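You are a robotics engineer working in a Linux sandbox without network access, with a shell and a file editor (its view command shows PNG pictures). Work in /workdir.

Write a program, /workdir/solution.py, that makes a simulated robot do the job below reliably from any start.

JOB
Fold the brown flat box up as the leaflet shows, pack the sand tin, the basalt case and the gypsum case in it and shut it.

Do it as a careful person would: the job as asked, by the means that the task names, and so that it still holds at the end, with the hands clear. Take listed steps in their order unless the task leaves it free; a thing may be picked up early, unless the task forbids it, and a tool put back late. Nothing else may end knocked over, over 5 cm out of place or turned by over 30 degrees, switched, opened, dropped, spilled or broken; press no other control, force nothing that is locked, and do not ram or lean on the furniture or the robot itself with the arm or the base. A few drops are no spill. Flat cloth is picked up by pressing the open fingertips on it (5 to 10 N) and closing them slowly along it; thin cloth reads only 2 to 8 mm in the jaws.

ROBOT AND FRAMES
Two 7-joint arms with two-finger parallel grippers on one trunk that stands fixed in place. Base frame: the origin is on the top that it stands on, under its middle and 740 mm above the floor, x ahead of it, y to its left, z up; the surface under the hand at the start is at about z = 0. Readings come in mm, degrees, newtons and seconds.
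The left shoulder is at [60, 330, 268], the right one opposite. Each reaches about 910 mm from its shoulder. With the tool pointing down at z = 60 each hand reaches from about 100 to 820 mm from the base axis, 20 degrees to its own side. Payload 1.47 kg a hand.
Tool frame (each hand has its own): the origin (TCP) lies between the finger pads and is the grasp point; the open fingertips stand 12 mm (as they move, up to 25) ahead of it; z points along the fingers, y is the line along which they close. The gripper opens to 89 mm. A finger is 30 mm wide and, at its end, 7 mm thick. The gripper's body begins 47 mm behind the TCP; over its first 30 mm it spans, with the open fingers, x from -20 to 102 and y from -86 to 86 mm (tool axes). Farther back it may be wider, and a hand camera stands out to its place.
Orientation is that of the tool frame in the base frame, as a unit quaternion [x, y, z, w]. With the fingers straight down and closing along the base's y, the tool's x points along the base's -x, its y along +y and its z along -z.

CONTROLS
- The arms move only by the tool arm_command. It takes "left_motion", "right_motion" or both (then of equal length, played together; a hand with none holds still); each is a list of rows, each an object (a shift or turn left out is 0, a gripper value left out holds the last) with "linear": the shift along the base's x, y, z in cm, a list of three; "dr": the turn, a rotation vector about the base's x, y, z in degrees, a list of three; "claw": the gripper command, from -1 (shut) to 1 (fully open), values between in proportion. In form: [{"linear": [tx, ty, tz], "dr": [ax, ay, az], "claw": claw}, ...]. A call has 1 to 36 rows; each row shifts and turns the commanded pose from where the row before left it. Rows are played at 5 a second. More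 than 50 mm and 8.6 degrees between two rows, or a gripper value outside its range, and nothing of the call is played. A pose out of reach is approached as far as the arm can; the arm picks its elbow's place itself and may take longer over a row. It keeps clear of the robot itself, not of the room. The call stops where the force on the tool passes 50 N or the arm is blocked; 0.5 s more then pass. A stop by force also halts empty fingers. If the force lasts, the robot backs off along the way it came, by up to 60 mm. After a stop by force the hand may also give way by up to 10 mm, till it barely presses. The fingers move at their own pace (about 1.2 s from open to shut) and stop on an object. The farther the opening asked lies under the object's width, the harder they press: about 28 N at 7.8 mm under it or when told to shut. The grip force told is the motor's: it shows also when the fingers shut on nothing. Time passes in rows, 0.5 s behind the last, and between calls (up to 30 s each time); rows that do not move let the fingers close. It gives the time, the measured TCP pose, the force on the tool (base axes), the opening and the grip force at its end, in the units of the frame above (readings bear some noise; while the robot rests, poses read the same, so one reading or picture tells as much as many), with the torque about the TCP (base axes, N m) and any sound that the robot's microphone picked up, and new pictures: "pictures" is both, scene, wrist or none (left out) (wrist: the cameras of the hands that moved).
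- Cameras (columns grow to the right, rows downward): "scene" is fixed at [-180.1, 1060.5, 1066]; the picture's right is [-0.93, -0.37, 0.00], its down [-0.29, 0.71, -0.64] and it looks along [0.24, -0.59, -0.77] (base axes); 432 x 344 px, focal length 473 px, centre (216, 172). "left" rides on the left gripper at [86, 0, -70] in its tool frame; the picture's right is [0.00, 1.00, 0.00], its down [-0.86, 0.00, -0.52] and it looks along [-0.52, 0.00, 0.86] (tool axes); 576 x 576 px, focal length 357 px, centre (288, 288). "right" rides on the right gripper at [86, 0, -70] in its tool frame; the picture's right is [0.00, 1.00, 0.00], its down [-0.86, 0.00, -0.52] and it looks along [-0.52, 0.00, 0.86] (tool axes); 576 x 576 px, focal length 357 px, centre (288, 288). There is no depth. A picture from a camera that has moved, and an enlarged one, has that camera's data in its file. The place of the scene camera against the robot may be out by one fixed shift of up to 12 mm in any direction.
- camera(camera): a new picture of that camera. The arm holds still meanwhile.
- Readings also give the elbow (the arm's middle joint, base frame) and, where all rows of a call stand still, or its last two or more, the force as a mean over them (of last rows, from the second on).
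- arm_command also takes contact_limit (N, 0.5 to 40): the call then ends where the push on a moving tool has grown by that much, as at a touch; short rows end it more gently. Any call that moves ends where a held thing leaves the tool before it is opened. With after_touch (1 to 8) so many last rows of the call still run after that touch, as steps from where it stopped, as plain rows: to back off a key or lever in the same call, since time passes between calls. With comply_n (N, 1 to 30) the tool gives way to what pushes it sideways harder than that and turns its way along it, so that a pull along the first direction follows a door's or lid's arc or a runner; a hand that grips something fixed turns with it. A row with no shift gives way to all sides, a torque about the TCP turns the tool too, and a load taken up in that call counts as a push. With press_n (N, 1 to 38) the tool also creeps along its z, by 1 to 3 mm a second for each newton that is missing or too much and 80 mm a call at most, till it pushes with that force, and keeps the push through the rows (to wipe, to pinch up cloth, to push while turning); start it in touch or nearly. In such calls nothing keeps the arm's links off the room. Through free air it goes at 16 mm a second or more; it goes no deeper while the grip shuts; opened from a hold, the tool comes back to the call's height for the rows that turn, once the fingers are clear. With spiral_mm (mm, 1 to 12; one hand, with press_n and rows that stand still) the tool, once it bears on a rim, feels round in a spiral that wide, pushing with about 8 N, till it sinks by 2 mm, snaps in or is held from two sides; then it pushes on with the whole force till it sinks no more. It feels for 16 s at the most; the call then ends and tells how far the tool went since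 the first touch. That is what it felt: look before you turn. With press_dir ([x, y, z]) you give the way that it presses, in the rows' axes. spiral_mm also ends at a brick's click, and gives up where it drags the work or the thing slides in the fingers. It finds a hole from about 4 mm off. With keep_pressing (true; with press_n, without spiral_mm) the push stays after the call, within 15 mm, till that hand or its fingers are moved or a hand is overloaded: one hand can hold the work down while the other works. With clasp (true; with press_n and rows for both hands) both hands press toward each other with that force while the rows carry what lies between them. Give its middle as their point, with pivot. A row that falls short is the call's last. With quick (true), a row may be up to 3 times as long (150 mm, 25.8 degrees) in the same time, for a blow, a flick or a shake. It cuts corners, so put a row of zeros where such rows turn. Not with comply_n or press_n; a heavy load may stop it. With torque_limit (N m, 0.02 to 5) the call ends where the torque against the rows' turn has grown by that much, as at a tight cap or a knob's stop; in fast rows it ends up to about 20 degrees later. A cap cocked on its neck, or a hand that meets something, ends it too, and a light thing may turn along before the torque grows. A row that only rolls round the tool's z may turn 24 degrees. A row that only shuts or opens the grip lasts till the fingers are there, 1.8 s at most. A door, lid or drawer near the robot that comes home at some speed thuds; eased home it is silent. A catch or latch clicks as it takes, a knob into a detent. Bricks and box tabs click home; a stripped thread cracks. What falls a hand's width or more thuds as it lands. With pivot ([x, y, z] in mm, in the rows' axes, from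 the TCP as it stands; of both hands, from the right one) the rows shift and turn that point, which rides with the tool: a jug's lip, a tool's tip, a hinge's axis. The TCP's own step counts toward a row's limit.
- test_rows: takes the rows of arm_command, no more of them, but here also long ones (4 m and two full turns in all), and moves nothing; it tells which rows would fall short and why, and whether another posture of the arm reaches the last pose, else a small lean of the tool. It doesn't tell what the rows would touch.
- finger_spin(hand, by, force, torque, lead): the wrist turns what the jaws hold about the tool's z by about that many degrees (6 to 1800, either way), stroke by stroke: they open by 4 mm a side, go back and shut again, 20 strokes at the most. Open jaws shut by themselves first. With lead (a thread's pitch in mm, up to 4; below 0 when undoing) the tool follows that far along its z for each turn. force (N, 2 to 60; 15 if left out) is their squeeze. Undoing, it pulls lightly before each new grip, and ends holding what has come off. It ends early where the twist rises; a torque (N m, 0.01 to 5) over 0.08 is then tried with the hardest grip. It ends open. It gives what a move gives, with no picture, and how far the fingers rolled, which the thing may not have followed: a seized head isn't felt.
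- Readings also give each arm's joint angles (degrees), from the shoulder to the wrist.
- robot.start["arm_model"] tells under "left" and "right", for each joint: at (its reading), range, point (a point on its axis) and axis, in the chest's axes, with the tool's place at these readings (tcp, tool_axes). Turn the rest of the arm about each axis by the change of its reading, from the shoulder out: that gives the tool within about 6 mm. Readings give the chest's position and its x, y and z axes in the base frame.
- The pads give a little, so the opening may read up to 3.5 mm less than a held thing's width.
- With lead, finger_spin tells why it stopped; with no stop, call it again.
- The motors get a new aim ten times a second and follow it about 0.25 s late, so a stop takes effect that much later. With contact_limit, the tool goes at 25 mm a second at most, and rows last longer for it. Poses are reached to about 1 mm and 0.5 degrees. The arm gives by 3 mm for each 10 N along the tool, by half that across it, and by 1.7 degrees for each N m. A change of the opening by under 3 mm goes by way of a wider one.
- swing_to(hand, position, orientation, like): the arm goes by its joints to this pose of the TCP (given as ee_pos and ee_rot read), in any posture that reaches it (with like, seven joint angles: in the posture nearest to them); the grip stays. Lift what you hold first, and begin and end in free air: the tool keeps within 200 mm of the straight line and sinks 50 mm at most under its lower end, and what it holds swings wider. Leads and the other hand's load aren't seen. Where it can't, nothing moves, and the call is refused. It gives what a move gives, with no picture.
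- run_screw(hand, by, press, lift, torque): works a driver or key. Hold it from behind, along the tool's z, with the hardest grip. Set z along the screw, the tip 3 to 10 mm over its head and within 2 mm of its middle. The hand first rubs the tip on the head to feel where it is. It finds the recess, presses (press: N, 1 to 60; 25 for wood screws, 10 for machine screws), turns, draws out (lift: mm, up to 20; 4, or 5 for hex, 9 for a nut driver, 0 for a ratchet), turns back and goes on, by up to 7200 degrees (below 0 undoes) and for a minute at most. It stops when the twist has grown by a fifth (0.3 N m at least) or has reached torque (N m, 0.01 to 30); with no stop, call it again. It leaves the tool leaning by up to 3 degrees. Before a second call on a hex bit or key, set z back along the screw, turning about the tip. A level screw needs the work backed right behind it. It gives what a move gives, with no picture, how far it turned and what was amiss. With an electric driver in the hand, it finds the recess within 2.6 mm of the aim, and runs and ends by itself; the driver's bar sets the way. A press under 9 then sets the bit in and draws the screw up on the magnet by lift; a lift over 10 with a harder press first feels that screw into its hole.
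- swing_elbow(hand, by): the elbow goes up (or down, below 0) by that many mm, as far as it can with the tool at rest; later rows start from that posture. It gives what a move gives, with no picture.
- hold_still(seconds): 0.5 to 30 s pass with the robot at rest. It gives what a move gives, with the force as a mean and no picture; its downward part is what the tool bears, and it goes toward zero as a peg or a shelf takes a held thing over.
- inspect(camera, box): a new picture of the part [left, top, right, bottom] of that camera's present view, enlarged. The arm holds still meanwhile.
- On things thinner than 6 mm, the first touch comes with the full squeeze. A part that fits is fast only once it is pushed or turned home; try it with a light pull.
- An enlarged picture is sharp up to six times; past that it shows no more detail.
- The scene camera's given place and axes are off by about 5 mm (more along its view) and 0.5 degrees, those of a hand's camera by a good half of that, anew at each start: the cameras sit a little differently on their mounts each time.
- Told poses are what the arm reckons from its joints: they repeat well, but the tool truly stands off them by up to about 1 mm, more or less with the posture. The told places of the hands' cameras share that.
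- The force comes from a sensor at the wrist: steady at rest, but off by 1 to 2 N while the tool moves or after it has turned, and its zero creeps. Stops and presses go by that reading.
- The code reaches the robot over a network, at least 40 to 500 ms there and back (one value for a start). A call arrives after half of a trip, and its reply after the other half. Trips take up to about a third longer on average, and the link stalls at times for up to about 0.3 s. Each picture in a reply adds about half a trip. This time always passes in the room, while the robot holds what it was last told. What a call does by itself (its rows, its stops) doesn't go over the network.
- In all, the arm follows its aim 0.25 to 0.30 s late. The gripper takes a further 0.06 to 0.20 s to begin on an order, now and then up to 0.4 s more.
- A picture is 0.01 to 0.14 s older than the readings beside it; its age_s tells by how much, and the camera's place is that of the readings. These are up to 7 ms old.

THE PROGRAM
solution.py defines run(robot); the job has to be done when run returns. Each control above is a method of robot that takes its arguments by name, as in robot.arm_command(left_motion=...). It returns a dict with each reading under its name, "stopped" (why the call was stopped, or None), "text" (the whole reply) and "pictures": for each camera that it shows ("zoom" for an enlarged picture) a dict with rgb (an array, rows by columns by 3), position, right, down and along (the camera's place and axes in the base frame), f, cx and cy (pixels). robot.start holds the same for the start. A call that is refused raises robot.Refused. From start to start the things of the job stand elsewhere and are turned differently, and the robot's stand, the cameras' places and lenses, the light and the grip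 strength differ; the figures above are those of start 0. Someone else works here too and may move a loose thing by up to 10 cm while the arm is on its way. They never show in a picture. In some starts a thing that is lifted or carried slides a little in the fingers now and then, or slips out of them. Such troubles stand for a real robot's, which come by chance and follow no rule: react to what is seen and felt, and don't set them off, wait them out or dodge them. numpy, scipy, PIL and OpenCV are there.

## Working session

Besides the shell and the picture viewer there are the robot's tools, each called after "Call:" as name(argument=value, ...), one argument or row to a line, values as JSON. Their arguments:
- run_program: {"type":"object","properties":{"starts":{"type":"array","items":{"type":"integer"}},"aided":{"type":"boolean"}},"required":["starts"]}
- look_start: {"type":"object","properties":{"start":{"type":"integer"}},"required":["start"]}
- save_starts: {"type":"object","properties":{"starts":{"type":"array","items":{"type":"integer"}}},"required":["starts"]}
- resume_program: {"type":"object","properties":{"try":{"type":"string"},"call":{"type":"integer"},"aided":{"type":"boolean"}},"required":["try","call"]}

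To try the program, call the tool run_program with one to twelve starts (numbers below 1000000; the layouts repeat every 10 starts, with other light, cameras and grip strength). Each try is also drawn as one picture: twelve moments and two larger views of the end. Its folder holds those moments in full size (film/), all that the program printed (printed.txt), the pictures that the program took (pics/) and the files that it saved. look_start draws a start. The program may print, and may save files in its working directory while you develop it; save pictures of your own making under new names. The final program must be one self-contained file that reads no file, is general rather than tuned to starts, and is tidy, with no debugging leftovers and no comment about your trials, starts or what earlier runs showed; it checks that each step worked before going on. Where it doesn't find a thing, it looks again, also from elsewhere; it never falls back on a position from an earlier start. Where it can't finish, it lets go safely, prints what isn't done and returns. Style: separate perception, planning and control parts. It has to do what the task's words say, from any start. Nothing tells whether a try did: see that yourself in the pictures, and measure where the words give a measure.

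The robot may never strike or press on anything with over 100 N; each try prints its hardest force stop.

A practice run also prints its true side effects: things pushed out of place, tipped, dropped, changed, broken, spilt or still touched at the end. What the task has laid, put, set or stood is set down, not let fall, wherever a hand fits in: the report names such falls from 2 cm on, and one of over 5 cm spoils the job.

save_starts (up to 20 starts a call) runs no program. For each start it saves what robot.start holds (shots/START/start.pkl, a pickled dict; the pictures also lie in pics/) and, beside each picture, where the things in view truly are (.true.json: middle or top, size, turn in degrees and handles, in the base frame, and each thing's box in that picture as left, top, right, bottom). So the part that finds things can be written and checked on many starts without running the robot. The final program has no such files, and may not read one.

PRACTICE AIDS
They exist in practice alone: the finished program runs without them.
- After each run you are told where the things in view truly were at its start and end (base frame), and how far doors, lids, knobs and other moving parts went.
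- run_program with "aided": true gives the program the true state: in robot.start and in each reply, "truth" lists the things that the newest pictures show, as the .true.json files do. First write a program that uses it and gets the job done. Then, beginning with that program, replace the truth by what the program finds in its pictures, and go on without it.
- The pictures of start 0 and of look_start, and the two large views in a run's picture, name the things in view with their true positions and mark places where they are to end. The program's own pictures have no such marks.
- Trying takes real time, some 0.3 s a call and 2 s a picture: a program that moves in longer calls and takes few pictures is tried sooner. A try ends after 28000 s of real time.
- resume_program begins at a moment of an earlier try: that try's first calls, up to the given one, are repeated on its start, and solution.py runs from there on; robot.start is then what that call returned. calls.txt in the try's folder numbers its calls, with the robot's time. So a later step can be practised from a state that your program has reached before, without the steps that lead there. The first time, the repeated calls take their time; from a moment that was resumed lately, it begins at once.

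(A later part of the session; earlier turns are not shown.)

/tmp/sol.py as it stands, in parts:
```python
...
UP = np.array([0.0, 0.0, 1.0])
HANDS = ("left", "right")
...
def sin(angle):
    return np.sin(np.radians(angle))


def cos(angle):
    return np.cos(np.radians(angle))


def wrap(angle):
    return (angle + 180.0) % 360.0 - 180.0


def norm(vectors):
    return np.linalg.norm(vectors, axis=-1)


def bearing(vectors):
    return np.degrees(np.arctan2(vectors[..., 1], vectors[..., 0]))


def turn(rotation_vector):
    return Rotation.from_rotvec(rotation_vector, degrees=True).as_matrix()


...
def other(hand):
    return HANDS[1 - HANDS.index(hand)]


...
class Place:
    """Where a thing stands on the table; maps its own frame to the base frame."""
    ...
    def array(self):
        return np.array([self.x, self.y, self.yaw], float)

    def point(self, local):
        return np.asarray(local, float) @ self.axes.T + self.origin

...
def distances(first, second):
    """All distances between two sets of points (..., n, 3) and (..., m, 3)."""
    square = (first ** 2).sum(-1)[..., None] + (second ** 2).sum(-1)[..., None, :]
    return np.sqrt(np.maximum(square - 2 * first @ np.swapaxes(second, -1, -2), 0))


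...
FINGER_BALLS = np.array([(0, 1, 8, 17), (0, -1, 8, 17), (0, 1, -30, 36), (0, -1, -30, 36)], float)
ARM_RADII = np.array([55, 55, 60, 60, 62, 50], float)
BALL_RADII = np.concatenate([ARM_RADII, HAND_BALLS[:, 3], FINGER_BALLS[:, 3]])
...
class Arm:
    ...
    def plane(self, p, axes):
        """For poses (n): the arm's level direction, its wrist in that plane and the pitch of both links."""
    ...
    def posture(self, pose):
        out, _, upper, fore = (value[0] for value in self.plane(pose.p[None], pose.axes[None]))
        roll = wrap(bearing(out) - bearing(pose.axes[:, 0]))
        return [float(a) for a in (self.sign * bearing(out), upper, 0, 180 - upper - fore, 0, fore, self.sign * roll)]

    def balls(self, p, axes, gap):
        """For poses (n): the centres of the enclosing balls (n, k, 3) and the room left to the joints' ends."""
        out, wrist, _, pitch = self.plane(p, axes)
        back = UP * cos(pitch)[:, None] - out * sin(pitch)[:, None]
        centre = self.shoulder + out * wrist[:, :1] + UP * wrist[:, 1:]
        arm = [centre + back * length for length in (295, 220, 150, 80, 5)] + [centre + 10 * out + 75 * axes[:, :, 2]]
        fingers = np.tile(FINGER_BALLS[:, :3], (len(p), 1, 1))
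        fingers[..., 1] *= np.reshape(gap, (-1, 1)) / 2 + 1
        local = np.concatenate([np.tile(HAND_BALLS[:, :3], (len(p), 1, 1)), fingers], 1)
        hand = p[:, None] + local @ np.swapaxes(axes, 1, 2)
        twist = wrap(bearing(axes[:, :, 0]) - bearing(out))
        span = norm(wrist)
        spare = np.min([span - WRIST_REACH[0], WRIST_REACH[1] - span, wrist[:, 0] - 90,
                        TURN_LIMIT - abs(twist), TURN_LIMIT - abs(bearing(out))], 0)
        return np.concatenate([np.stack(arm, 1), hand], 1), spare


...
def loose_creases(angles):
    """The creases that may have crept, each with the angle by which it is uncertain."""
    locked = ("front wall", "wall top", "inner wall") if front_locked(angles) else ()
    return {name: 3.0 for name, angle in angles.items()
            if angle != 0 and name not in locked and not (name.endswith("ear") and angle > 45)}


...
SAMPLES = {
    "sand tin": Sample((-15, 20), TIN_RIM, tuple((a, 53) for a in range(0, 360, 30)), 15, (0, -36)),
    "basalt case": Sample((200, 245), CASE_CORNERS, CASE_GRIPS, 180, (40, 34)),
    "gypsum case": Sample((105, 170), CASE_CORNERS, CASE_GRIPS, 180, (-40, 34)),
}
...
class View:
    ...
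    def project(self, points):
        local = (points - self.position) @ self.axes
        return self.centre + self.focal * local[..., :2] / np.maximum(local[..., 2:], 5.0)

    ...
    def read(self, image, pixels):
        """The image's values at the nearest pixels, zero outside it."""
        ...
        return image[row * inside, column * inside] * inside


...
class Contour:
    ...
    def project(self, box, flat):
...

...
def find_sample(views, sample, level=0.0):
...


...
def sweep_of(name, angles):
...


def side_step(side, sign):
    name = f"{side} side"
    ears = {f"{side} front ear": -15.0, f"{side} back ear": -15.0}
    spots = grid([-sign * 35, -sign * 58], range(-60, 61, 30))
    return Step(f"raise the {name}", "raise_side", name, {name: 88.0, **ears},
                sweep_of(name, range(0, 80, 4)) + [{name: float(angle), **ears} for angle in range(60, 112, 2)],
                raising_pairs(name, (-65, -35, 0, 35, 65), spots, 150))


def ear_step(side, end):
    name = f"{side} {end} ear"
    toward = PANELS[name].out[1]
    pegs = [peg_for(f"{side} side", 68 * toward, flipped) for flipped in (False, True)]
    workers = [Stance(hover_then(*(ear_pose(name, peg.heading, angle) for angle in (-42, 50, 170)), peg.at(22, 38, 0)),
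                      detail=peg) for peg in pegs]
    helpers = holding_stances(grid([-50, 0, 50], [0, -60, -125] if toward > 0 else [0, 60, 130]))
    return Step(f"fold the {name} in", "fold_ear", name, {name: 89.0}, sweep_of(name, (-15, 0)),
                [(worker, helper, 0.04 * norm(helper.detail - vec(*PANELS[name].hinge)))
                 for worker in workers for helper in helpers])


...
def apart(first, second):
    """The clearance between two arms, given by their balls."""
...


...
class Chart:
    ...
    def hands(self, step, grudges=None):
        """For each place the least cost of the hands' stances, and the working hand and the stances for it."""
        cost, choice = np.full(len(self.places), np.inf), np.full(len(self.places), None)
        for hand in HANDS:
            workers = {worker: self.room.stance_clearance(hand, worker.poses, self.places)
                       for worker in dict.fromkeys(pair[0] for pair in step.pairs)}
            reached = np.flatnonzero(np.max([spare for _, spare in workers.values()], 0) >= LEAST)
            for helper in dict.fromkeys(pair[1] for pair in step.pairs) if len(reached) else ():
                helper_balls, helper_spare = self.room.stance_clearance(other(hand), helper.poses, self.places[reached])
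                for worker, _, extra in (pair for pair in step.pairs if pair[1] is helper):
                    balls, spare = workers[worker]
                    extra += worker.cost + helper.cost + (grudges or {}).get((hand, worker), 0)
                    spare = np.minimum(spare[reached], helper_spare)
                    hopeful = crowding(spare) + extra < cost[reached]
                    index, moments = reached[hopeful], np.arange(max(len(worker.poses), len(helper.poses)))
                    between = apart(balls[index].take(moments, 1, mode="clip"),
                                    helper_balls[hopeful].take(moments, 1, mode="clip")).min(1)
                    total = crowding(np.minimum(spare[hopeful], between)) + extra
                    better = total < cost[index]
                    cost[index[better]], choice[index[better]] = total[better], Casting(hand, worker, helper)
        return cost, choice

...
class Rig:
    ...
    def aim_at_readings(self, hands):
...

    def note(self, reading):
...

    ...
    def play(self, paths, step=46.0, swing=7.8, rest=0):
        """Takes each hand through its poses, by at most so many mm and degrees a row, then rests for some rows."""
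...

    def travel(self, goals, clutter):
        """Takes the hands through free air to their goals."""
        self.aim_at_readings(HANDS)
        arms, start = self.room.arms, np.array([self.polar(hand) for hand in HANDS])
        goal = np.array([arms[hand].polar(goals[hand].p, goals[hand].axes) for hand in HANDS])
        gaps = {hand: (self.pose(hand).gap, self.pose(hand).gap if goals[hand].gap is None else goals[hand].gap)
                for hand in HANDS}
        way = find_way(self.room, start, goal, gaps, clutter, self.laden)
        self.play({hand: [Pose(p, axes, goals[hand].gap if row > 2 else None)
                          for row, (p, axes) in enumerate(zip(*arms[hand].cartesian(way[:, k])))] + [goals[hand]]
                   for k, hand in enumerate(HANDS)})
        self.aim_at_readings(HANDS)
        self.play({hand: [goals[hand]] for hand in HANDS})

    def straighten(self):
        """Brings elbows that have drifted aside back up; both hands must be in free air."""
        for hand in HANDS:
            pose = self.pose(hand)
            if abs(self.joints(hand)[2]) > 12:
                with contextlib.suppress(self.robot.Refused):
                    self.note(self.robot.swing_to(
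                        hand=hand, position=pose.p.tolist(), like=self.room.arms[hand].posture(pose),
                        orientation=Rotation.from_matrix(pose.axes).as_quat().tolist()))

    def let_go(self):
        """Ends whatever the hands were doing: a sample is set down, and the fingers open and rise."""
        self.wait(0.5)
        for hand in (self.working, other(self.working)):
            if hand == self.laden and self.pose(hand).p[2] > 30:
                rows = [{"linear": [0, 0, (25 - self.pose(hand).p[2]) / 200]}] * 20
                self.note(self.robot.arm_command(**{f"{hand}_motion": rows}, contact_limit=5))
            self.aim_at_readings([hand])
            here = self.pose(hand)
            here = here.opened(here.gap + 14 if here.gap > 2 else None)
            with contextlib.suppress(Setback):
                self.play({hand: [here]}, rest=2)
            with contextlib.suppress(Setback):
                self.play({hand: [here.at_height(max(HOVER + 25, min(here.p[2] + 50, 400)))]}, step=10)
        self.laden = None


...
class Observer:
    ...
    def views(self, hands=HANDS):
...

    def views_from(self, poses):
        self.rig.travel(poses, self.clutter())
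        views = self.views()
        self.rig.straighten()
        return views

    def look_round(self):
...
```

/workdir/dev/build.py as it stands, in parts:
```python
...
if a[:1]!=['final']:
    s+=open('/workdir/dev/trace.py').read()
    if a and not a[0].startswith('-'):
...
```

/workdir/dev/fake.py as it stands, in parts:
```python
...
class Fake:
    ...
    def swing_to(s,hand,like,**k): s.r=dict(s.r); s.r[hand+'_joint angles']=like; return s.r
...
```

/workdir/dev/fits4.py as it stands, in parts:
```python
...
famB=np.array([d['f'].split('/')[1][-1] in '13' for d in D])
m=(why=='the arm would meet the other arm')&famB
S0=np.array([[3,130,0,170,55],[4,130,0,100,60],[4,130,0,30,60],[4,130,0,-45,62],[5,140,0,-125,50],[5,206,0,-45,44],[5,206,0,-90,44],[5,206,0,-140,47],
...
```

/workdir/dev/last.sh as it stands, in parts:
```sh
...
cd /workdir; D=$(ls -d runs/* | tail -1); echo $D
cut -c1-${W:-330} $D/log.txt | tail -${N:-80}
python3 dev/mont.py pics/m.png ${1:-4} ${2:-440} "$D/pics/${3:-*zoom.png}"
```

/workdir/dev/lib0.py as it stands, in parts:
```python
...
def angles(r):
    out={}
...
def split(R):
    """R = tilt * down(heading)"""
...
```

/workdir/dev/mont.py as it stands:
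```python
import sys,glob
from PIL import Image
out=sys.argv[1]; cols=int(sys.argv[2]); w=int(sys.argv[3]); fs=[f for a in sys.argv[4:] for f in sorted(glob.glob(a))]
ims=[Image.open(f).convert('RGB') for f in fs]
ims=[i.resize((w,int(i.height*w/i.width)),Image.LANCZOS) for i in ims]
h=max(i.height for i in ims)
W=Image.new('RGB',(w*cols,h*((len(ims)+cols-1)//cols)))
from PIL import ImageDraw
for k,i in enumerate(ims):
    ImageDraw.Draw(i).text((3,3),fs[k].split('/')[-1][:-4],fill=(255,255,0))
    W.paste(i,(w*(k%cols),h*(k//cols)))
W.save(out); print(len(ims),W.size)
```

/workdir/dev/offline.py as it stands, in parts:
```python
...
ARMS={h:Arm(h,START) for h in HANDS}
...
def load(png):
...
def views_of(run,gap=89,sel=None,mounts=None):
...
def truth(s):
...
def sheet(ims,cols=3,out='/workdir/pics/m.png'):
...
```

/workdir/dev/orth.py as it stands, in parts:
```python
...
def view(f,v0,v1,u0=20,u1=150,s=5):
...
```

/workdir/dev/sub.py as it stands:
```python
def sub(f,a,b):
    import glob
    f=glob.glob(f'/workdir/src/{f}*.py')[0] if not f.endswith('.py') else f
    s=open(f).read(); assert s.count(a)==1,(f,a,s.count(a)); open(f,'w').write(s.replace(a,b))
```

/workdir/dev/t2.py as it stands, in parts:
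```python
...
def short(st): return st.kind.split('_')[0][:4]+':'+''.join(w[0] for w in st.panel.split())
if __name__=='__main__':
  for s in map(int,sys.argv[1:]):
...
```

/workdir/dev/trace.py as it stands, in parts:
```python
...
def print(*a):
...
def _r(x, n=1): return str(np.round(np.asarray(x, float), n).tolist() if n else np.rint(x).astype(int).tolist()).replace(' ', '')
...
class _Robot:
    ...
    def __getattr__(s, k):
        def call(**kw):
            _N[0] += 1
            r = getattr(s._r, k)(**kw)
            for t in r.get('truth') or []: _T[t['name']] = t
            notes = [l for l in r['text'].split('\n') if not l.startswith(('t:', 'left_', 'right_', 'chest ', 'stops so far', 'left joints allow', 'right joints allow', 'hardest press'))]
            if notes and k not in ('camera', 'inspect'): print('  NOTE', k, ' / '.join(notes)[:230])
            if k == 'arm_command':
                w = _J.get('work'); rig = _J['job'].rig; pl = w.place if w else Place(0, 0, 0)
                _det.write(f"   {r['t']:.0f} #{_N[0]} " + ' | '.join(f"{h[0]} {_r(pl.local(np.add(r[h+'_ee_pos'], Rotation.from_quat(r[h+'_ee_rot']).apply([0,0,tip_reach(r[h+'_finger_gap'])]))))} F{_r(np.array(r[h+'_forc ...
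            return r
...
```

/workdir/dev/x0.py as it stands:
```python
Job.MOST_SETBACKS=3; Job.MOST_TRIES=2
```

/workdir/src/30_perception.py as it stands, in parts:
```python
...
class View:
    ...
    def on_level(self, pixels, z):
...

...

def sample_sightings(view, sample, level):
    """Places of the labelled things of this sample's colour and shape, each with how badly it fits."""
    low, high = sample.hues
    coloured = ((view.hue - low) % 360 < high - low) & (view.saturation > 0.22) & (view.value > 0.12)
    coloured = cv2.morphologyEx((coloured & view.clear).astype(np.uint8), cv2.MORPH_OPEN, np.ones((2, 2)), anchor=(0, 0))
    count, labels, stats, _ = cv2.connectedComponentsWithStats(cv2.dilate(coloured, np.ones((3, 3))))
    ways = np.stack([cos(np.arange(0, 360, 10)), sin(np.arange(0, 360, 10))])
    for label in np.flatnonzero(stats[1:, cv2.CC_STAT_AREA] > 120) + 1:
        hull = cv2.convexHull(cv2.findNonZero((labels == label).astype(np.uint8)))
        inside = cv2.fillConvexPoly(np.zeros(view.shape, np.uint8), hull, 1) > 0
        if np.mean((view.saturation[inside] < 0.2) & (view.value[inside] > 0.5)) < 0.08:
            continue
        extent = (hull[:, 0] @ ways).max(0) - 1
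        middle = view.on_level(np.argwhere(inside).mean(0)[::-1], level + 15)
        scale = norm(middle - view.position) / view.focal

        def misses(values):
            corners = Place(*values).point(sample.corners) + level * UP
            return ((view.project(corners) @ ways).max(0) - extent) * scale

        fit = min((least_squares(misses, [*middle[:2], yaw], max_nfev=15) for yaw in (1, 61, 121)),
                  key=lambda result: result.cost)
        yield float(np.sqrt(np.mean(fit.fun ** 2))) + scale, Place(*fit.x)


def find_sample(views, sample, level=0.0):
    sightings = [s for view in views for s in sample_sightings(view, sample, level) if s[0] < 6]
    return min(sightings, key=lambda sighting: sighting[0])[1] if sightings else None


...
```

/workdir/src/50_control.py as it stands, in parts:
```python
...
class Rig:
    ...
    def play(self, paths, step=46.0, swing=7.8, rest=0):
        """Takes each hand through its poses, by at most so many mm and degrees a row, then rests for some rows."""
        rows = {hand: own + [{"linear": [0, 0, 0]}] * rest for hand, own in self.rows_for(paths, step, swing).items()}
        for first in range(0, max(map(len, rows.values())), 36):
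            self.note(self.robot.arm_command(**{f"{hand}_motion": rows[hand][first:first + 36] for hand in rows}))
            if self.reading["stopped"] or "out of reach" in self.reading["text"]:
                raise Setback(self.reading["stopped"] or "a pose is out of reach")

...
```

```bash
cd /workdir && grep -n "#12[3-9] \|#130 " runs/051_start1/detail.txt | cut -c1-160; grep "#46[0-7] \|#48[0-9] \|#49[0-3] " runs/051_start0/detail.txt | cut -c1-160; ls runs/051_start0/film; python3 dev/mont.py pics/m.png 5 380 "runs/051_start8/pics/0[234]*left.png" "runs/051_start0/film/*1[01]*" "runs/051_start0/film/*end*"
```

```text
93:   292 #123 l [0.7,0.5,4.1] F[0,1,3] g70.0
94:   294 #124 l [0.5,0.3,7.6] F[0,0,0] g84.0
95:   296 #125 l [-0.0,-0.2,91.2] F[0,1,0] g84.0
96:   300 #126 l [251.9,380.5,366.5] F[2,0,0] g88.8 | r [98.6,120.7,367.9] F[0,0,0] g88.8
97:   300 #127 l [253.2,380.4,368.4] F[1,0,0] g88.8 | r [98.7,120.8,367.9] F[0,0,0] g88.8
100:   305 #130 l [253.2,380.3,368.3] F[1,-1,0] g88.8 | r [133.9,146.2,234.8] F[0,-1,0] g31.6
   1248 #460 l [150.2,-93.1,229.1] F[0,0,0] g0.0 | r [421.1,-95.2,229.4] F[-1,0,1] g0.0
   1249 #461 l [150.5,-93.1,229.2] F[0,0,-1] g0.0 | r [420.3,-94.3,229.4] F[-2,0,0] g0.0
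   1251 #464 l [134.4,195.4,158.2] F[0,0,-1] g0.0 | r [-135.3,194.7,158.2] F[1,0,1] g0.0
   1254 #465 l [98.9,195.2,158.2] F[5,0,-1] g0.0 | r [-99.7,194.8,157.9] F[-4,0,1] g0.0
   1262 #466 l [98.0,20.7,169.1] F[3,1,-1] g0.0 | r [-97.4,20.4,168.7] F[-2,-1,2] g0.0
   1267 #467 l [99.6,-21.8,132.5] F[2,1,0] g0.0 | r [-97.2,-21.8,136.1] F[-1,-1,2] g0.0
   1304 #480 l [409.8,-83.0,233.1] F[0,0,-1] g0.0 | r [145.4,-81.4,233.7] F[-1,0,0] g0.0
   1305 #481 l [411.7,-91.4,229.7] F[0,0,-1] g0.0 | r [142.3,-81.9,229.8] F[-1,0,0] g0.0
   1306 #482 l [411.9,-91.2,229.4] F[0,0,-1] g0.0 | r [141.6,-80.8,229.8] F[-1,0,0] g0.0
   1308 #485 l [-135.0,193.2,158.7] F[0,0,0] g0.0 | r [135.1,193.3,158.9] F[1,0,1] g0.0
   1312 #486 l [-98.4,195.0,156.8] F[-5,1,1] g0.0 | r [100.9,193.2,158.3] F[6,-1,-2] g0.0
   1318 #487 l [-97.2,23.8,167.6] F[-4,0,1] g0.0 | r [101.0,21.2,169.8] F[5,0,0] g0.0
   1326 #488 l [-100.2,-47.8,75.8] F[-3,-4,9] g0.0 | r [98.3,-47.5,73.3] F[3,0,-1] g0.0
   1339 #490 l [-114.8,-48.1,71.8] F[0,0,-1] g0.0 | r [115.5,-48.4,73.2] F[1,0,0] g0.0
   1340 #491 l [-118.6,-49.2,122.5] F[0,0,-1] g0.0 | r [119.0,-47.8,123.6] F[1,0,0] g0.0
   1349 #492 l [291.4,234.8,361.9] F[0,0,-1] g88.8 | r [165.7,159.8,135.8] F[-1,0,0] g88.8
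   1350 #493 l [288.4,237.0,368.2] F[0,0,-1] g88.8 | r [177.2,148.3,151.8] F[-1,0,0] g88.8
00_0s.png
01_28s.png
02_70s.png
03_128s.png
04_199s.png
05_294s.png
06_432s.png
07_554s.png
08_692s.png
09_854s.png
10_1137s.png
11_1370s.png
7 (1900, 760)
```

View /workdir/pics/m.png

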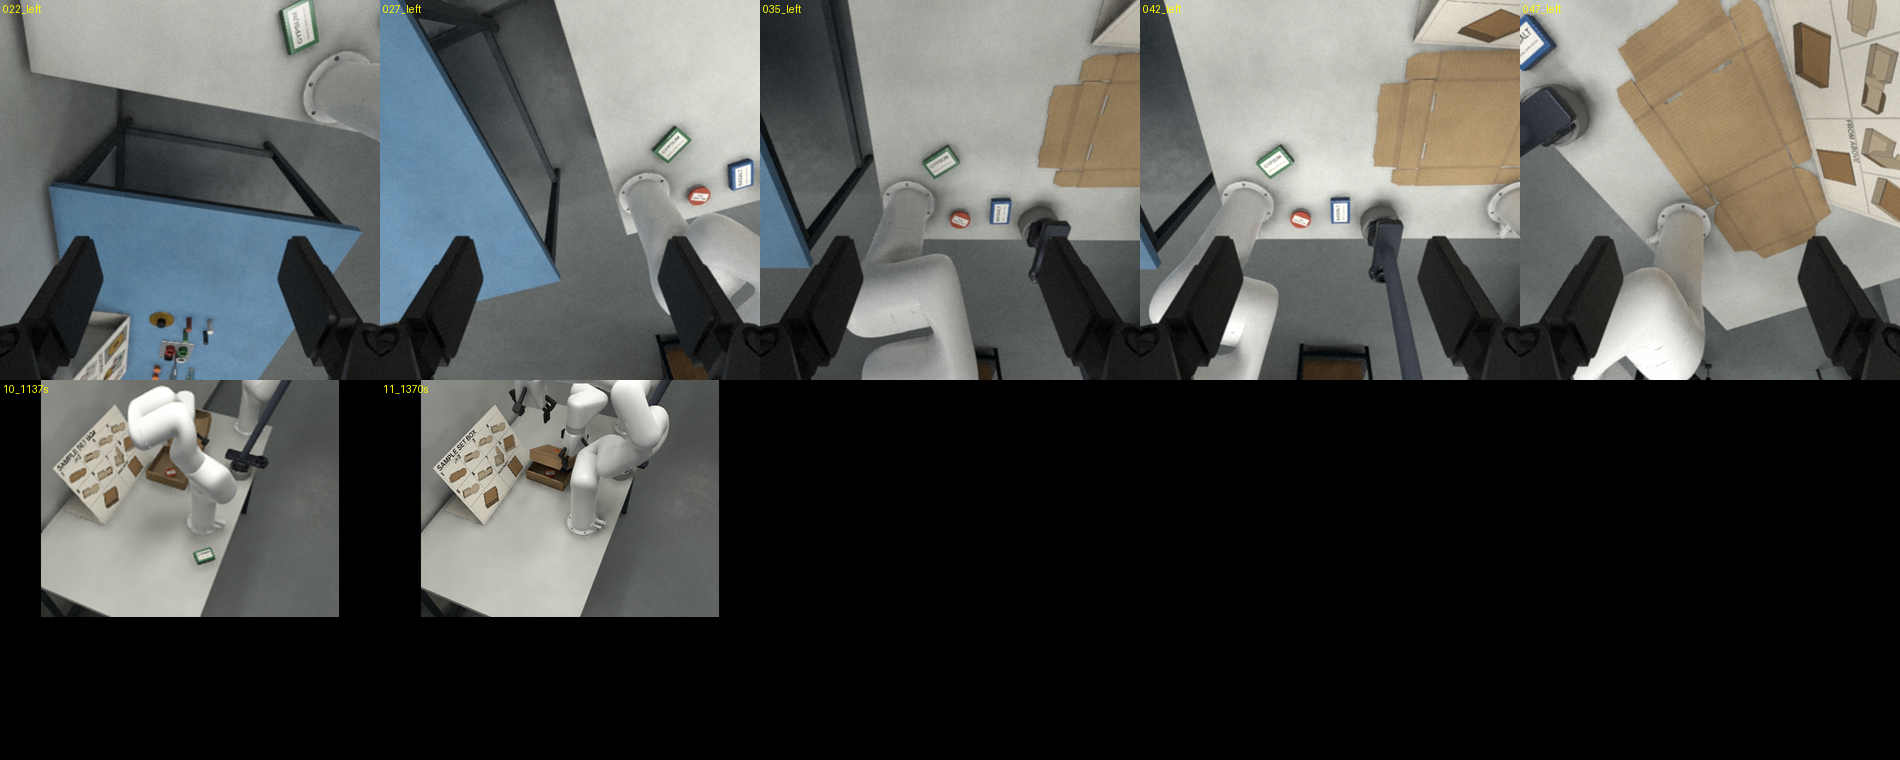

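```bash
cd /workdir/dev && cat > t3.py <<'E'
from offline import *
def frames(h,q):
    m=ARMS[h].model; A=np.eye(3); t=np.zeros(3); P=[];L=[]
    for a,z,p,l in zip(q,m['at'],m['point'],m['axis']):
        P.append(A@p+t); L.append(A@l); A=A@turn(np.multiply(l,a-z)); t=P[-1]-A@p
    return np.array(P)+[0,0,268],np.array(L)
if __name__=='__main__':
  rows=[]
  for f in glob.glob('../runs/050*/data.json'):
    for d in json.load(open(f)):
        h=d['h']; o=other(h); p=np.array(d['p'][h]); A=Rotation.from_quat(d['R'][h]).as_matrix()
        if norm((p-ARMS[o].shoulder)[:2])>260 or d['p'][o][2]<350: continue
        met=any('other arm' in n for n in d['notes'])
        if not met: continue
        b=ARMS[h].balls(p[None],A[None],d['gap'][h])[0][0]; c=ARMS[o].column
        cl=(distances(b,c[:,:3])-c[:,3]).min(1)-BALL_RADII; k=cl.argmin(); P,L=frames(o,d['q'][o])
        rel=b[k]-ARMS[o].shoulder; az=ARMS[o].sign*d['q'][o][0]
        rows.append((h[0],round(wrap(bearing(rel)-az)),round(p[2]),round(cl[k]),int(k),round(b[k][2]),bool(d['stopped'])))
  print(' '.join(str(r).replace(' ','').replace('False','').replace("'",'') for r in sorted(rows)))
E
python3 t3.py; cd ..; python3 dev/mont.py pics/m.png 4 470 "runs/051_start1/film/11*" "runs/051_start1/pics/129_right.png" "runs/051_start1/pics/04[23]_*t.png"
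```

```text
(l,-118,110,-10,15,192,) (l,2,111,-4,15,193,) (l,23,220,10,10,288,) (l,28,55,2,9,161,) (l,38,110,14,11,178,) (l,54,160,17,15,241,) (l,64,110,-12,15,192,) (l,65,160,43,15,242,) (l,74,75,41,13,155,) (l,120,55,69,10,123,) (l,153,76,4,10,144,) (l,169,160,-14,15,241,) (r,-101,55,-7,15,137,) (r,-91,220,61,15,301,) (r,-76,139,46,15,221,) (r,-74,110,63,11,178,) (r,-74,160,66,11,228,) (r,-71,220,66,10,288,) (r,-69,159,70,11,227,) (r,-69,220,40,15,302,) (r,-67,56,-14,15,138,) (r,-67,110,56,10,178,) (r,-64,74,34,10,143,) (r,-52,54,16,10,122,) (r,-34,160,18,10,228,) (r,-33,55,5,11,123,) (r,-32,109,5,10,177,) (r,11,56,1,15,137,)
1 (1880, 293)
```

View /workdir/pics/m.png

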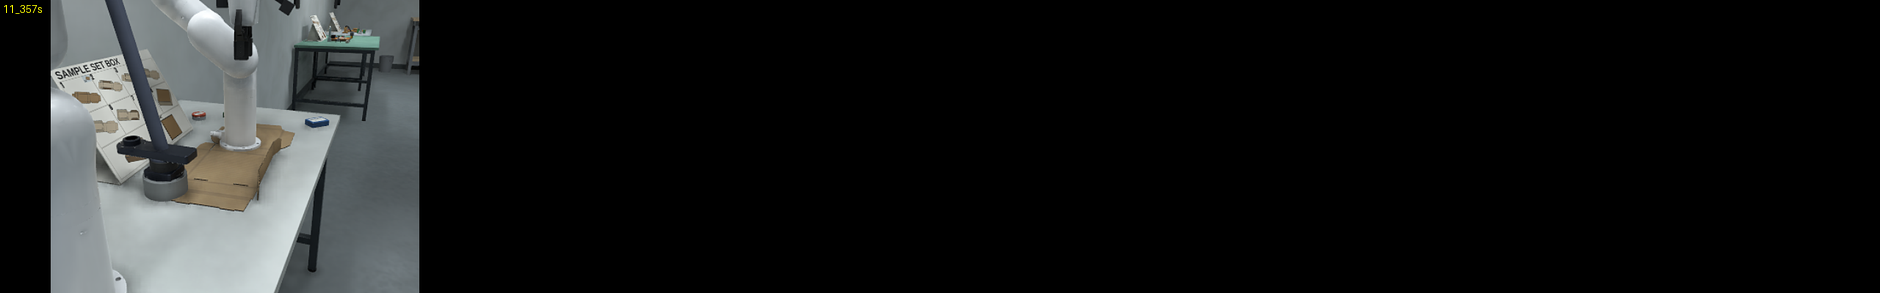

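```bash
cd /workdir && python3 - <<'E'
import sys; sys.path.insert(0,'dev')
from sub import sub
sub('15','ARM_RADII = np.array([55, 55, 60, 60, 62, 50], float)','ARM_RADII = np.array([58, 58, 55, 55, 55, 55, 60, 60, 62, 50], float)')
sub('15','''        out, wrist, _, pitch = self.plane(p, axes)
        back = UP * cos(pitch)[:, None] - out * sin(pitch)[:, None]
        centre = self.shoulder + out * wrist[:, :1] + UP * wrist[:, 1:]
        arm = [centre + back''','''        out, wrist, upper, fore = self.plane(p, axes)
        inward = self.sign * np.cross(UP, out)
        rise = UP * cos(upper)[:, None] + out * sin(upper)[:, None]
        back = UP * cos(fore)[:, None] - out * sin(fore)[:, None]
        centre = self.shoulder + out * wrist[:, :1] + UP * wrist[:, 1:]
        arm = [self.shoulder + rise * length + inward * bulge for length, bulge in ((0, 78), (90, 60), (200, 10), (290, 55))]
        arm += [centre + back''')
sub('50','''        self.aim_at_readings(HANDS)
        self.play({hand: [goals[hand]] for hand in HANDS})
''','''        for hand in HANDS:
            self.straighten(hand)
        self.aim_at_readings(HANDS)
        self.play({hand: [goals[hand]] for hand in HANDS})
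''')
s=open('src/50_control.py').read(); a=s.index('    def straighten(self):'); b=s.index('    def let_go')
s=s[:a]+'''    def straighten(self, hand):
        """Brings an elbow that has drifted aside back up, in steps so small that the hand stays in place."""
        pose, joints = self.pose(hand), self.joints(hand)
        for like in np.linspace(joints, self.room.arms[hand].posture(pose), int(abs(joints[2]) / 25 + 1.4))[1:]:
            with contextlib.suppress(self.robot.Refused):
                self.note(self.robot.swing_to(hand=hand, position=pose.p.tolist(), like=like.tolist(),
                                              orientation=Rotation.from_matrix(pose.axes).as_quat().tolist()))

'''+s[b:]; open('src/50_control.py','w').write(s)
sub('60','''        views = self.views()
        self.rig.straighten()
        return views
''','''        return self.views()
''')
sub('20','''    return {name: 3.0 for name, angle in angles.items()
            if angle != 0 and name not in locked and not (name.endswith("ear") and angle > 45)}''','''    return {name: 3.0 for name, angle in angles.items() if angle != 0 and name not in locked and "ear" not in name}''')
sub('40','''{f"{side} front ear": -15.0, f"{side} back ear": -15.0}''','''{f"{side} front ear": -13.0, f"{side} back ear": -13.0}''')
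sub('40','sweep_of(name, (-15, 0))','sweep_of(name, (-13, 0))')
sub('dev/trace.py',"""            if k == 'arm_command':""","""            if k == 'swing_to': _det.write(f"   {r['t']:.0f} #{_N[0]} swing {kw['hand'][0]} q{_r(r[kw['hand']+'_joint angles'],0)}\\n")
            if k == 'arm_command':""")
sub('dev/trace.py',"""g{r[h+'_finger_gap']}" for""","""g{r[h+'_finger_gap']} q{_r(r[h+'_joint angles'],0)}" for""")
sub('dev/trace.py',"""            r = getattr(s._r, k)(**kw)
""","""            try: r = getattr(s._r, k)(**kw)
            except s.Refused as e: print('  REFUSED', k, str(e)[:150]); raise
""")
sub('dev/offline.py','b[:6]','b[:len(ARM_RADII)]')
E
cd dev && cat > t3b.py <<'E'
from offline import *
R=[]
for f in glob.glob('../runs/050*/data.json'):
    for d in json.load(open(f)):
        B={h:ARMS[h].balls(np.array(d['p'][h])[None],Rotation.from_quat(d['R'][h]).as_matrix()[None],d['gap'][h])[0][0] for h in HANDS}
        c=min([apart(*B.values())]+[((distances(B[h],ARMS[other(h)].column[:,:3])-66).min(1)-BALL_RADII).min() for h in HANDS])
        if any('other arm' in n for n in d['notes']): R.append((round(c),round(d['q']['left'][2]),round(d['q']['right'][2])))
R=np.array(sorted(R)); print(np.percentile(R[:,0],[5,25,50,75,90,97]),R[-14:].tolist())
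E
python3 t3b.py
cat > t4.py <<'E'
from offline import *
import sol
sets=[(f'050_start{s}',s,None) for s in (0,1,2,3,4,5,6,7,8,9,11,13)]+[(f'051_start{s}',s,lambda n:0<n<50) for s in (0,1,8)]
tot=collections.Counter(); errs=collections.defaultdict(list); bad=[]
for run,s,sel in sets:
    T=truth(s)
    for v in views_of(run,sel=sel):
        for n,S in SAMPLES.items():
            if n not in T: continue
            px=v.project(Place(*T[n]['centre'][:2],T[n]['yaw']).point(S.corners*1.1)); vis=v.read(v.clear,px).all()
            p=find_sample([v],S); e=p and norm(p.array[:2]-T[n]['centre'][:2])
            tot[n[:3],'vis' if vis else 'part','none' if p is None else 'ok' if e<12 else 'bad']+=1
            if p and vis: errs[n].append(e)
            if (vis and p is None) or (p and e>25): bad.append((v.file[14:],n[:3],e and round(e)))
print(sorted(tot.items())); print({n:np.percentile(e,[50,90,100]) for n,e in errs.items()}); print(bad[:12])
E
python3 t4.py
```

```text
[-36.  -18.   -8.   -2.    1.    7.9] [[5, 62, 38], [6, 6, 46], [10, 58, 39], [13, 42, 20], [14, 6, 74], [15, 11, 54], [18, 6, 129], [22, 11, 99], [22, 18, 78], [22, 80, 12], [23, 11, 106], [27, 68, 40], [30, 62, 38], [31, 18, 68]]
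[(('bas', 'part', 'none'), 135), (('bas', 'part', 'ok'), 5), (('bas', 'vis', 'none'), 5), (('bas', 'vis', 'ok'), 47), (('gyp', 'part', 'none'), 138), (('gyp', 'part', 'ok'), 2), (('gyp', 'vis', 'none'), 12), (('gyp', 'vis', 'ok'), 28), (('san', 'part', 'none'), 135), (('san', 'part', 'ok'), 8), (('san', 'vis', 'bad'), 2), (('san', 'vis', 'ok'), 47)]
{'basalt case': array([ 4. ,  7.8, 11.6]), 'sand tin': array([ 4.6,  8.7, 13.8]), 'gypsum case': array([ 4. ,  6.3, 11.2])}
[('050_start0/pics/015_left.png', 'gyp', None), ('050_start1/pics/003_right.png', 'bas', None), ('050_start4/pics/011_left.png', 'gyp', None), ('050_start5/pics/011_left.png', 'bas', None), ('050_start5/pics/011_left.png', 'gyp', None), ('050_start6/pics/011_left.png', 'gyp', None), ('050_start8/pics/012_left.png', 'gyp', None), ('050_start8/pics/014_left.png', 'gyp', None), ('050_start9/pics/005_left.png', 'gyp', None), ('050_start9/pics/008_left.png', 'gyp', None), ('050_start11/pics/003_right.png', 'bas', None), ('051_start0/pics/030_left.png', 'gyp', None)]
```

```bash
cd /workdir/dev && cat > t5.py <<'E'
from offline import *
ims=[]
for run,s,f,n in (('051_start8',8,'022_left','gypsum case'),('051_start8',8,'042_left','gypsum case'),('050_start9',9,'005_left','gypsum case'),('050_start5',5,'011_left','basalt case'),('050_start1',1,'003_right','basalt case'),('050_start4',4,'011_left','gypsum case'),('051_start0',0,'030_left','gypsum case'),('051_start0',0,'030_left','sand tin')):
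    v=[v for v in views_of(run,sel=lambda k:k==int(f[:3])) if f in v.file][0]; T=truth(s)
    c=np.clip(v.project(np.array(T[n]['centre'])).astype(int),45,530); sl=np.s_[c[1]-45:c[1]+45,c[0]-45:c[0]+45]
    lo,hi=SAMPLES[n].hues; m=((v.hue-lo)%360<hi-lo)
    a=np.clip(v.rgb[sl]*190,0,255).astype(np.uint8); b=np.stack([(m&(v.saturation>t))[sl]*255 for t in (.22,.15,.1)],-1).astype(np.uint8)
    ims.append(cv2.resize(np.vstack([a,b]),None,fx=2,fy=2,interpolation=0))
sheet(ims,8)
E
python3 t5.py
```

```text
(no output)
```

View /workdir/pics/m.png

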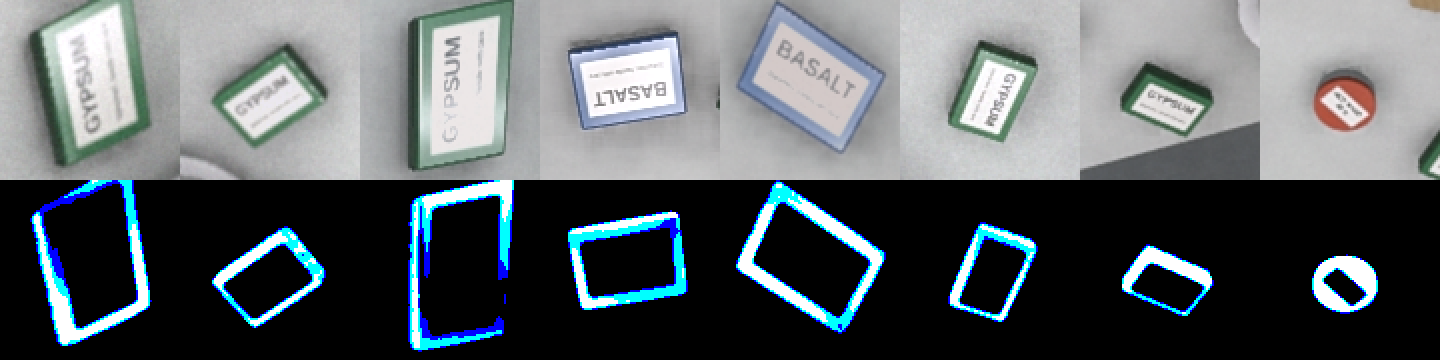

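```bash
cd /workdir && python3 - <<'E'
s=open('src/30_perception.py').read(); a=s.index('def sample_sightings'); b=s.index('def find_sample')
s=s[:a]+'''def labelled_patches(view, hues):
    """Outlines of patches of these hues round a white label; glare may pale them, so several limits are tried."""
    tinted = ((view.hue - hues[0]) % 360 < hues[1] - hues[0]) & (view.value > 0.1) & view.clear
    for saturation in (0.22, 0.13, 0.08):
        coloured = cv2.dilate((tinted & (view.saturation > saturation)).astype(np.uint8), np.ones((3, 3)))
        for outline in cv2.findContours(coloured, cv2.RETR_EXTERNAL, cv2.CHAIN_APPROX_SIMPLE)[0]:
            hull = cv2.convexHull(outline)
            if cv2.contourArea(hull) > 250:
                inside = cv2.fillConvexPoly(np.zeros(view.shape, np.uint8), hull, 1) > 0
                if np.mean((view.saturation[inside] < 0.2) & (view.value[inside] > 0.4)) > 0.08:
                    yield hull[:, 0]


def sample_sightings(view, sample, level):
    """Places of the things of this sample's colour and shape, each with how badly it fits."""
    ways = np.stack([cos(np.arange(0, 360, 10)), sin(np.arange(0, 360, 10))])
    for hull in labelled_patches(view, sample.hues):
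        extent = (hull @ ways).max(0) - 1
        middle = view.on_level((hull.min(0) + hull.max(0)) / 2, level + 15)
        scale = norm(middle - view.position) / view.focal

        def misses(values):
            corners = Place(*values).point(sample.corners) + level * UP
            return ((view.project(corners) @ ways).max(0) - extent) * scale

        if scale < 3 and 800 < cv2.contourArea(hull) * scale ** 2 < 15000:
            fit = min((least_squares(misses, [*middle[:2], yaw], max_nfev=15) for yaw in range(1, sample.symmetry, 60)),
                      key=lambda result: result.cost)
            yield float(np.sqrt(np.mean(fit.fun ** 2))) + scale, Place(*fit.x)


'''+s[b:]; s=s.replace('if s[0] < 6]','if s[0] < 5]'); open('src/30_perception.py','w').write(s)
E
cd dev; time python3 t4.py; (timeout 500 python3 fake.py 7 3 > /tmp/a.txt 2>&1 & timeout 500 python3 fake.py 2 5 > /tmp/b.txt 2>&1; wait; cat /tmp/a.txt /tmp/b.txt | cut -c1-1200)
```

```text
[(('bas', 'part', 'none'), 133), (('bas', 'part', 'ok'), 7), (('bas', 'vis', 'ok'), 52), (('gyp', 'part', 'none'), 130), (('gyp', 'part', 'ok'), 10), (('gyp', 'vis', 'ok'), 40), (('san', 'part', 'none'), 135), (('san', 'part', 'ok'), 8), (('san', 'vis', 'bad'), 2), (('san', 'vis', 'ok'), 47)]
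{'basalt case': array([ 4. ,  7.3, 11.4]), 'sand tin': array([ 4.1,  8.5, 13.8]), 'gypsum case': array([ 3.1,  6.5, 10.7])}
[]
L7: pick(r,53,10) put(325,-550) pick(r,48,0) put(450,-550) pick(r,70,0) put(175,-650) DRAG(120,55,-178) rais:ls CARRY(216,125,-196) rais:rs CARRY(204,175,-196) fold:lfe fold:rbe CARRY(177,22,-196) fold:lbe CARRY(168,-25,-196) fold:rfe roll:fw CARRY(156,125,-196) rais:lw CARRY(156,125,-172) rais:rw CARRY(156,25,-164) rais:f rais:bw pick(r,53,0) put(146,57) pick(r,48,0) put(131,-24) pick(r,48,0) put(204,-1) CARRY(312,250,-164) tuck:l pres:l The box is folded, packed and shut.
   t 1132 calls 358 cpu 104
L3: J7 left -181.49173765452497 J7 left -177.53785963588984 pick(r,53,0) put(-75,-125) pick(l,48,0) put(-100,550) rais:rs pick(l,48,0) put(250,625) CARRY(240,-25,0) rais:ls fold:lbe fold:rfe fold:rbe CARRY(228,25,8) fold:lfe roll:fw CARRY(240,-125,0) rais:lw rais:rw rais:f rais:bw pick(r,53,0) put(236,-159) pick(l,48,0) put(277,-83) pick(l,48,0) put(194,-81) tuck:l pres:l The box is folded, packed and shut.
   t 975 calls 305 cpu 130
L2: pick(l,53,0) put(475,200) pick(r,48,0) put(350,-475) pick(r,70,10) put(475,-475) DRAG(123,68,176) DRAG(120,150,176) rais:ls CARRY(216,125,164) rais:rs CARRY(204,175,164) fold:lfe fold:rbe CARRY(186,93,168) CARRY(168,0,172) fold:lbe CARRY(168,-25,164) fold:rfe CARRY(156,-50,164) roll:fw CARRY(156,125,164) rais:lw CARRY(168,150,188) rais:rw rais:f CARRY(180,100,188) rais:bw pick(l,53,0) put(173,135) pick(r,48,0) put(143,54) pick(r,48,0) put(222,70) CARRY(180,50,172) tuck:l pres:l The box is folded, packed and shut.
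   t 1234 calls 385 cpu 102
L5: pick(l,53,0) put(525,300) pick(r,48,0) put(350,-550) pick(r,48,0) put(225,-600) DRAG(168,100,172) rais:ls CARRY(210,34,165) CARRY(211,30,164) rais:rs CARRY(216,175,164) fold:lfe fold:rbe CARRY(180,-25,164) fold:lbe fold:rfe roll:fw CARRY(144,125,164) rais:lw CARRY(240,225,172) rais:f CARRY(204,175,180) rais:rw rais:bw pick(r,48,0) put(162,138) pick(r,48,0) put(239,137) CARRY(324,225,196) pick(l,53,0) put(314,260) tuck:l pres:l The box is folded, packed and shut.
   t 1153 calls 361 cpu 120
real	0m36.733s
user	0m55.330s
sys	0m0.985s
```

```bash
cd /workdir && echo "Job.MOST_SETBACKS=4; Job.MOST_TRIES=3; Job.MOST_ACTIONS=42" > dev/x0.py; python3 dev/build.py -x dev/x0.py
cat > dev/rep.py <<'E'
"""compact report of runs: rep.py 052 [-v start]"""
import sys,glob,re
for d in sorted(glob.glob(f'/workdir/runs/{sys.argv[1]}*'),key=lambda d:d[-1]):
    L=open(d+'/log.txt').read().split('\n'); out=d.split('/')[-1]+': '; errs=[]; ag=[]; felt=[]
    for l in L:
        m=re.match(r'\[(\d+) #(\d+)\] +(.*)',l)
        if not m:
            out+=l[-100:]; continue
        t,c,x=m.groups()
        if x.startswith(('look','SURVEY')):
            a=float(re.search(r'agree (\S+)',x)[1]); ag.append(a); e=re.search(r'err (\S+)',x)
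            if e: errs.append(eval(e[1]))
            for n,p,q in re.findall(r'(\w+)=(-?\d+)\((-?\d+)\)',x):
                if abs(int(p)-int(q))>5 and not (n=='BW' and int(q)==0): out+=f'<{n}={p}({q})#{c}> '
        elif x.startswith('FOLD'): out+=''.join(w[0] for w in x.split(' [')[0].split()[1:-1] if w not in('the','and','it','its','with','in'))+' '
        elif x.startswith(('DRAG','CARRY','PICK')): out+=x[0]+' '
        elif x.startswith('felt'): felt.append(eval(x[5:]))
        elif 'click' in x: out+='click'*x.count('click')+' '
        elif x.startswith(('SET_','leaflet')) or 'a pose is out of reach' in x: pass
        else: out+=f'\n    [{t} #{c}] '+re.sub(r'out of reach, approached as far as the arm can: row \d+|NOTE arm_command| \(1 is at the shoulder\)|; the commanded pose.*| \(the readings are from after the stop\)','',x)[:130]+' | '
    import numpy as np
    print(out,'\n    agree',min(ag,default=0),'err',errs and np.abs(errs).max(0),'felt',felt and (np.min(felt,0),np.max(felt,0)).__repr__().replace('array','').replace(' ',''))
E
```

```text
(no output)
```

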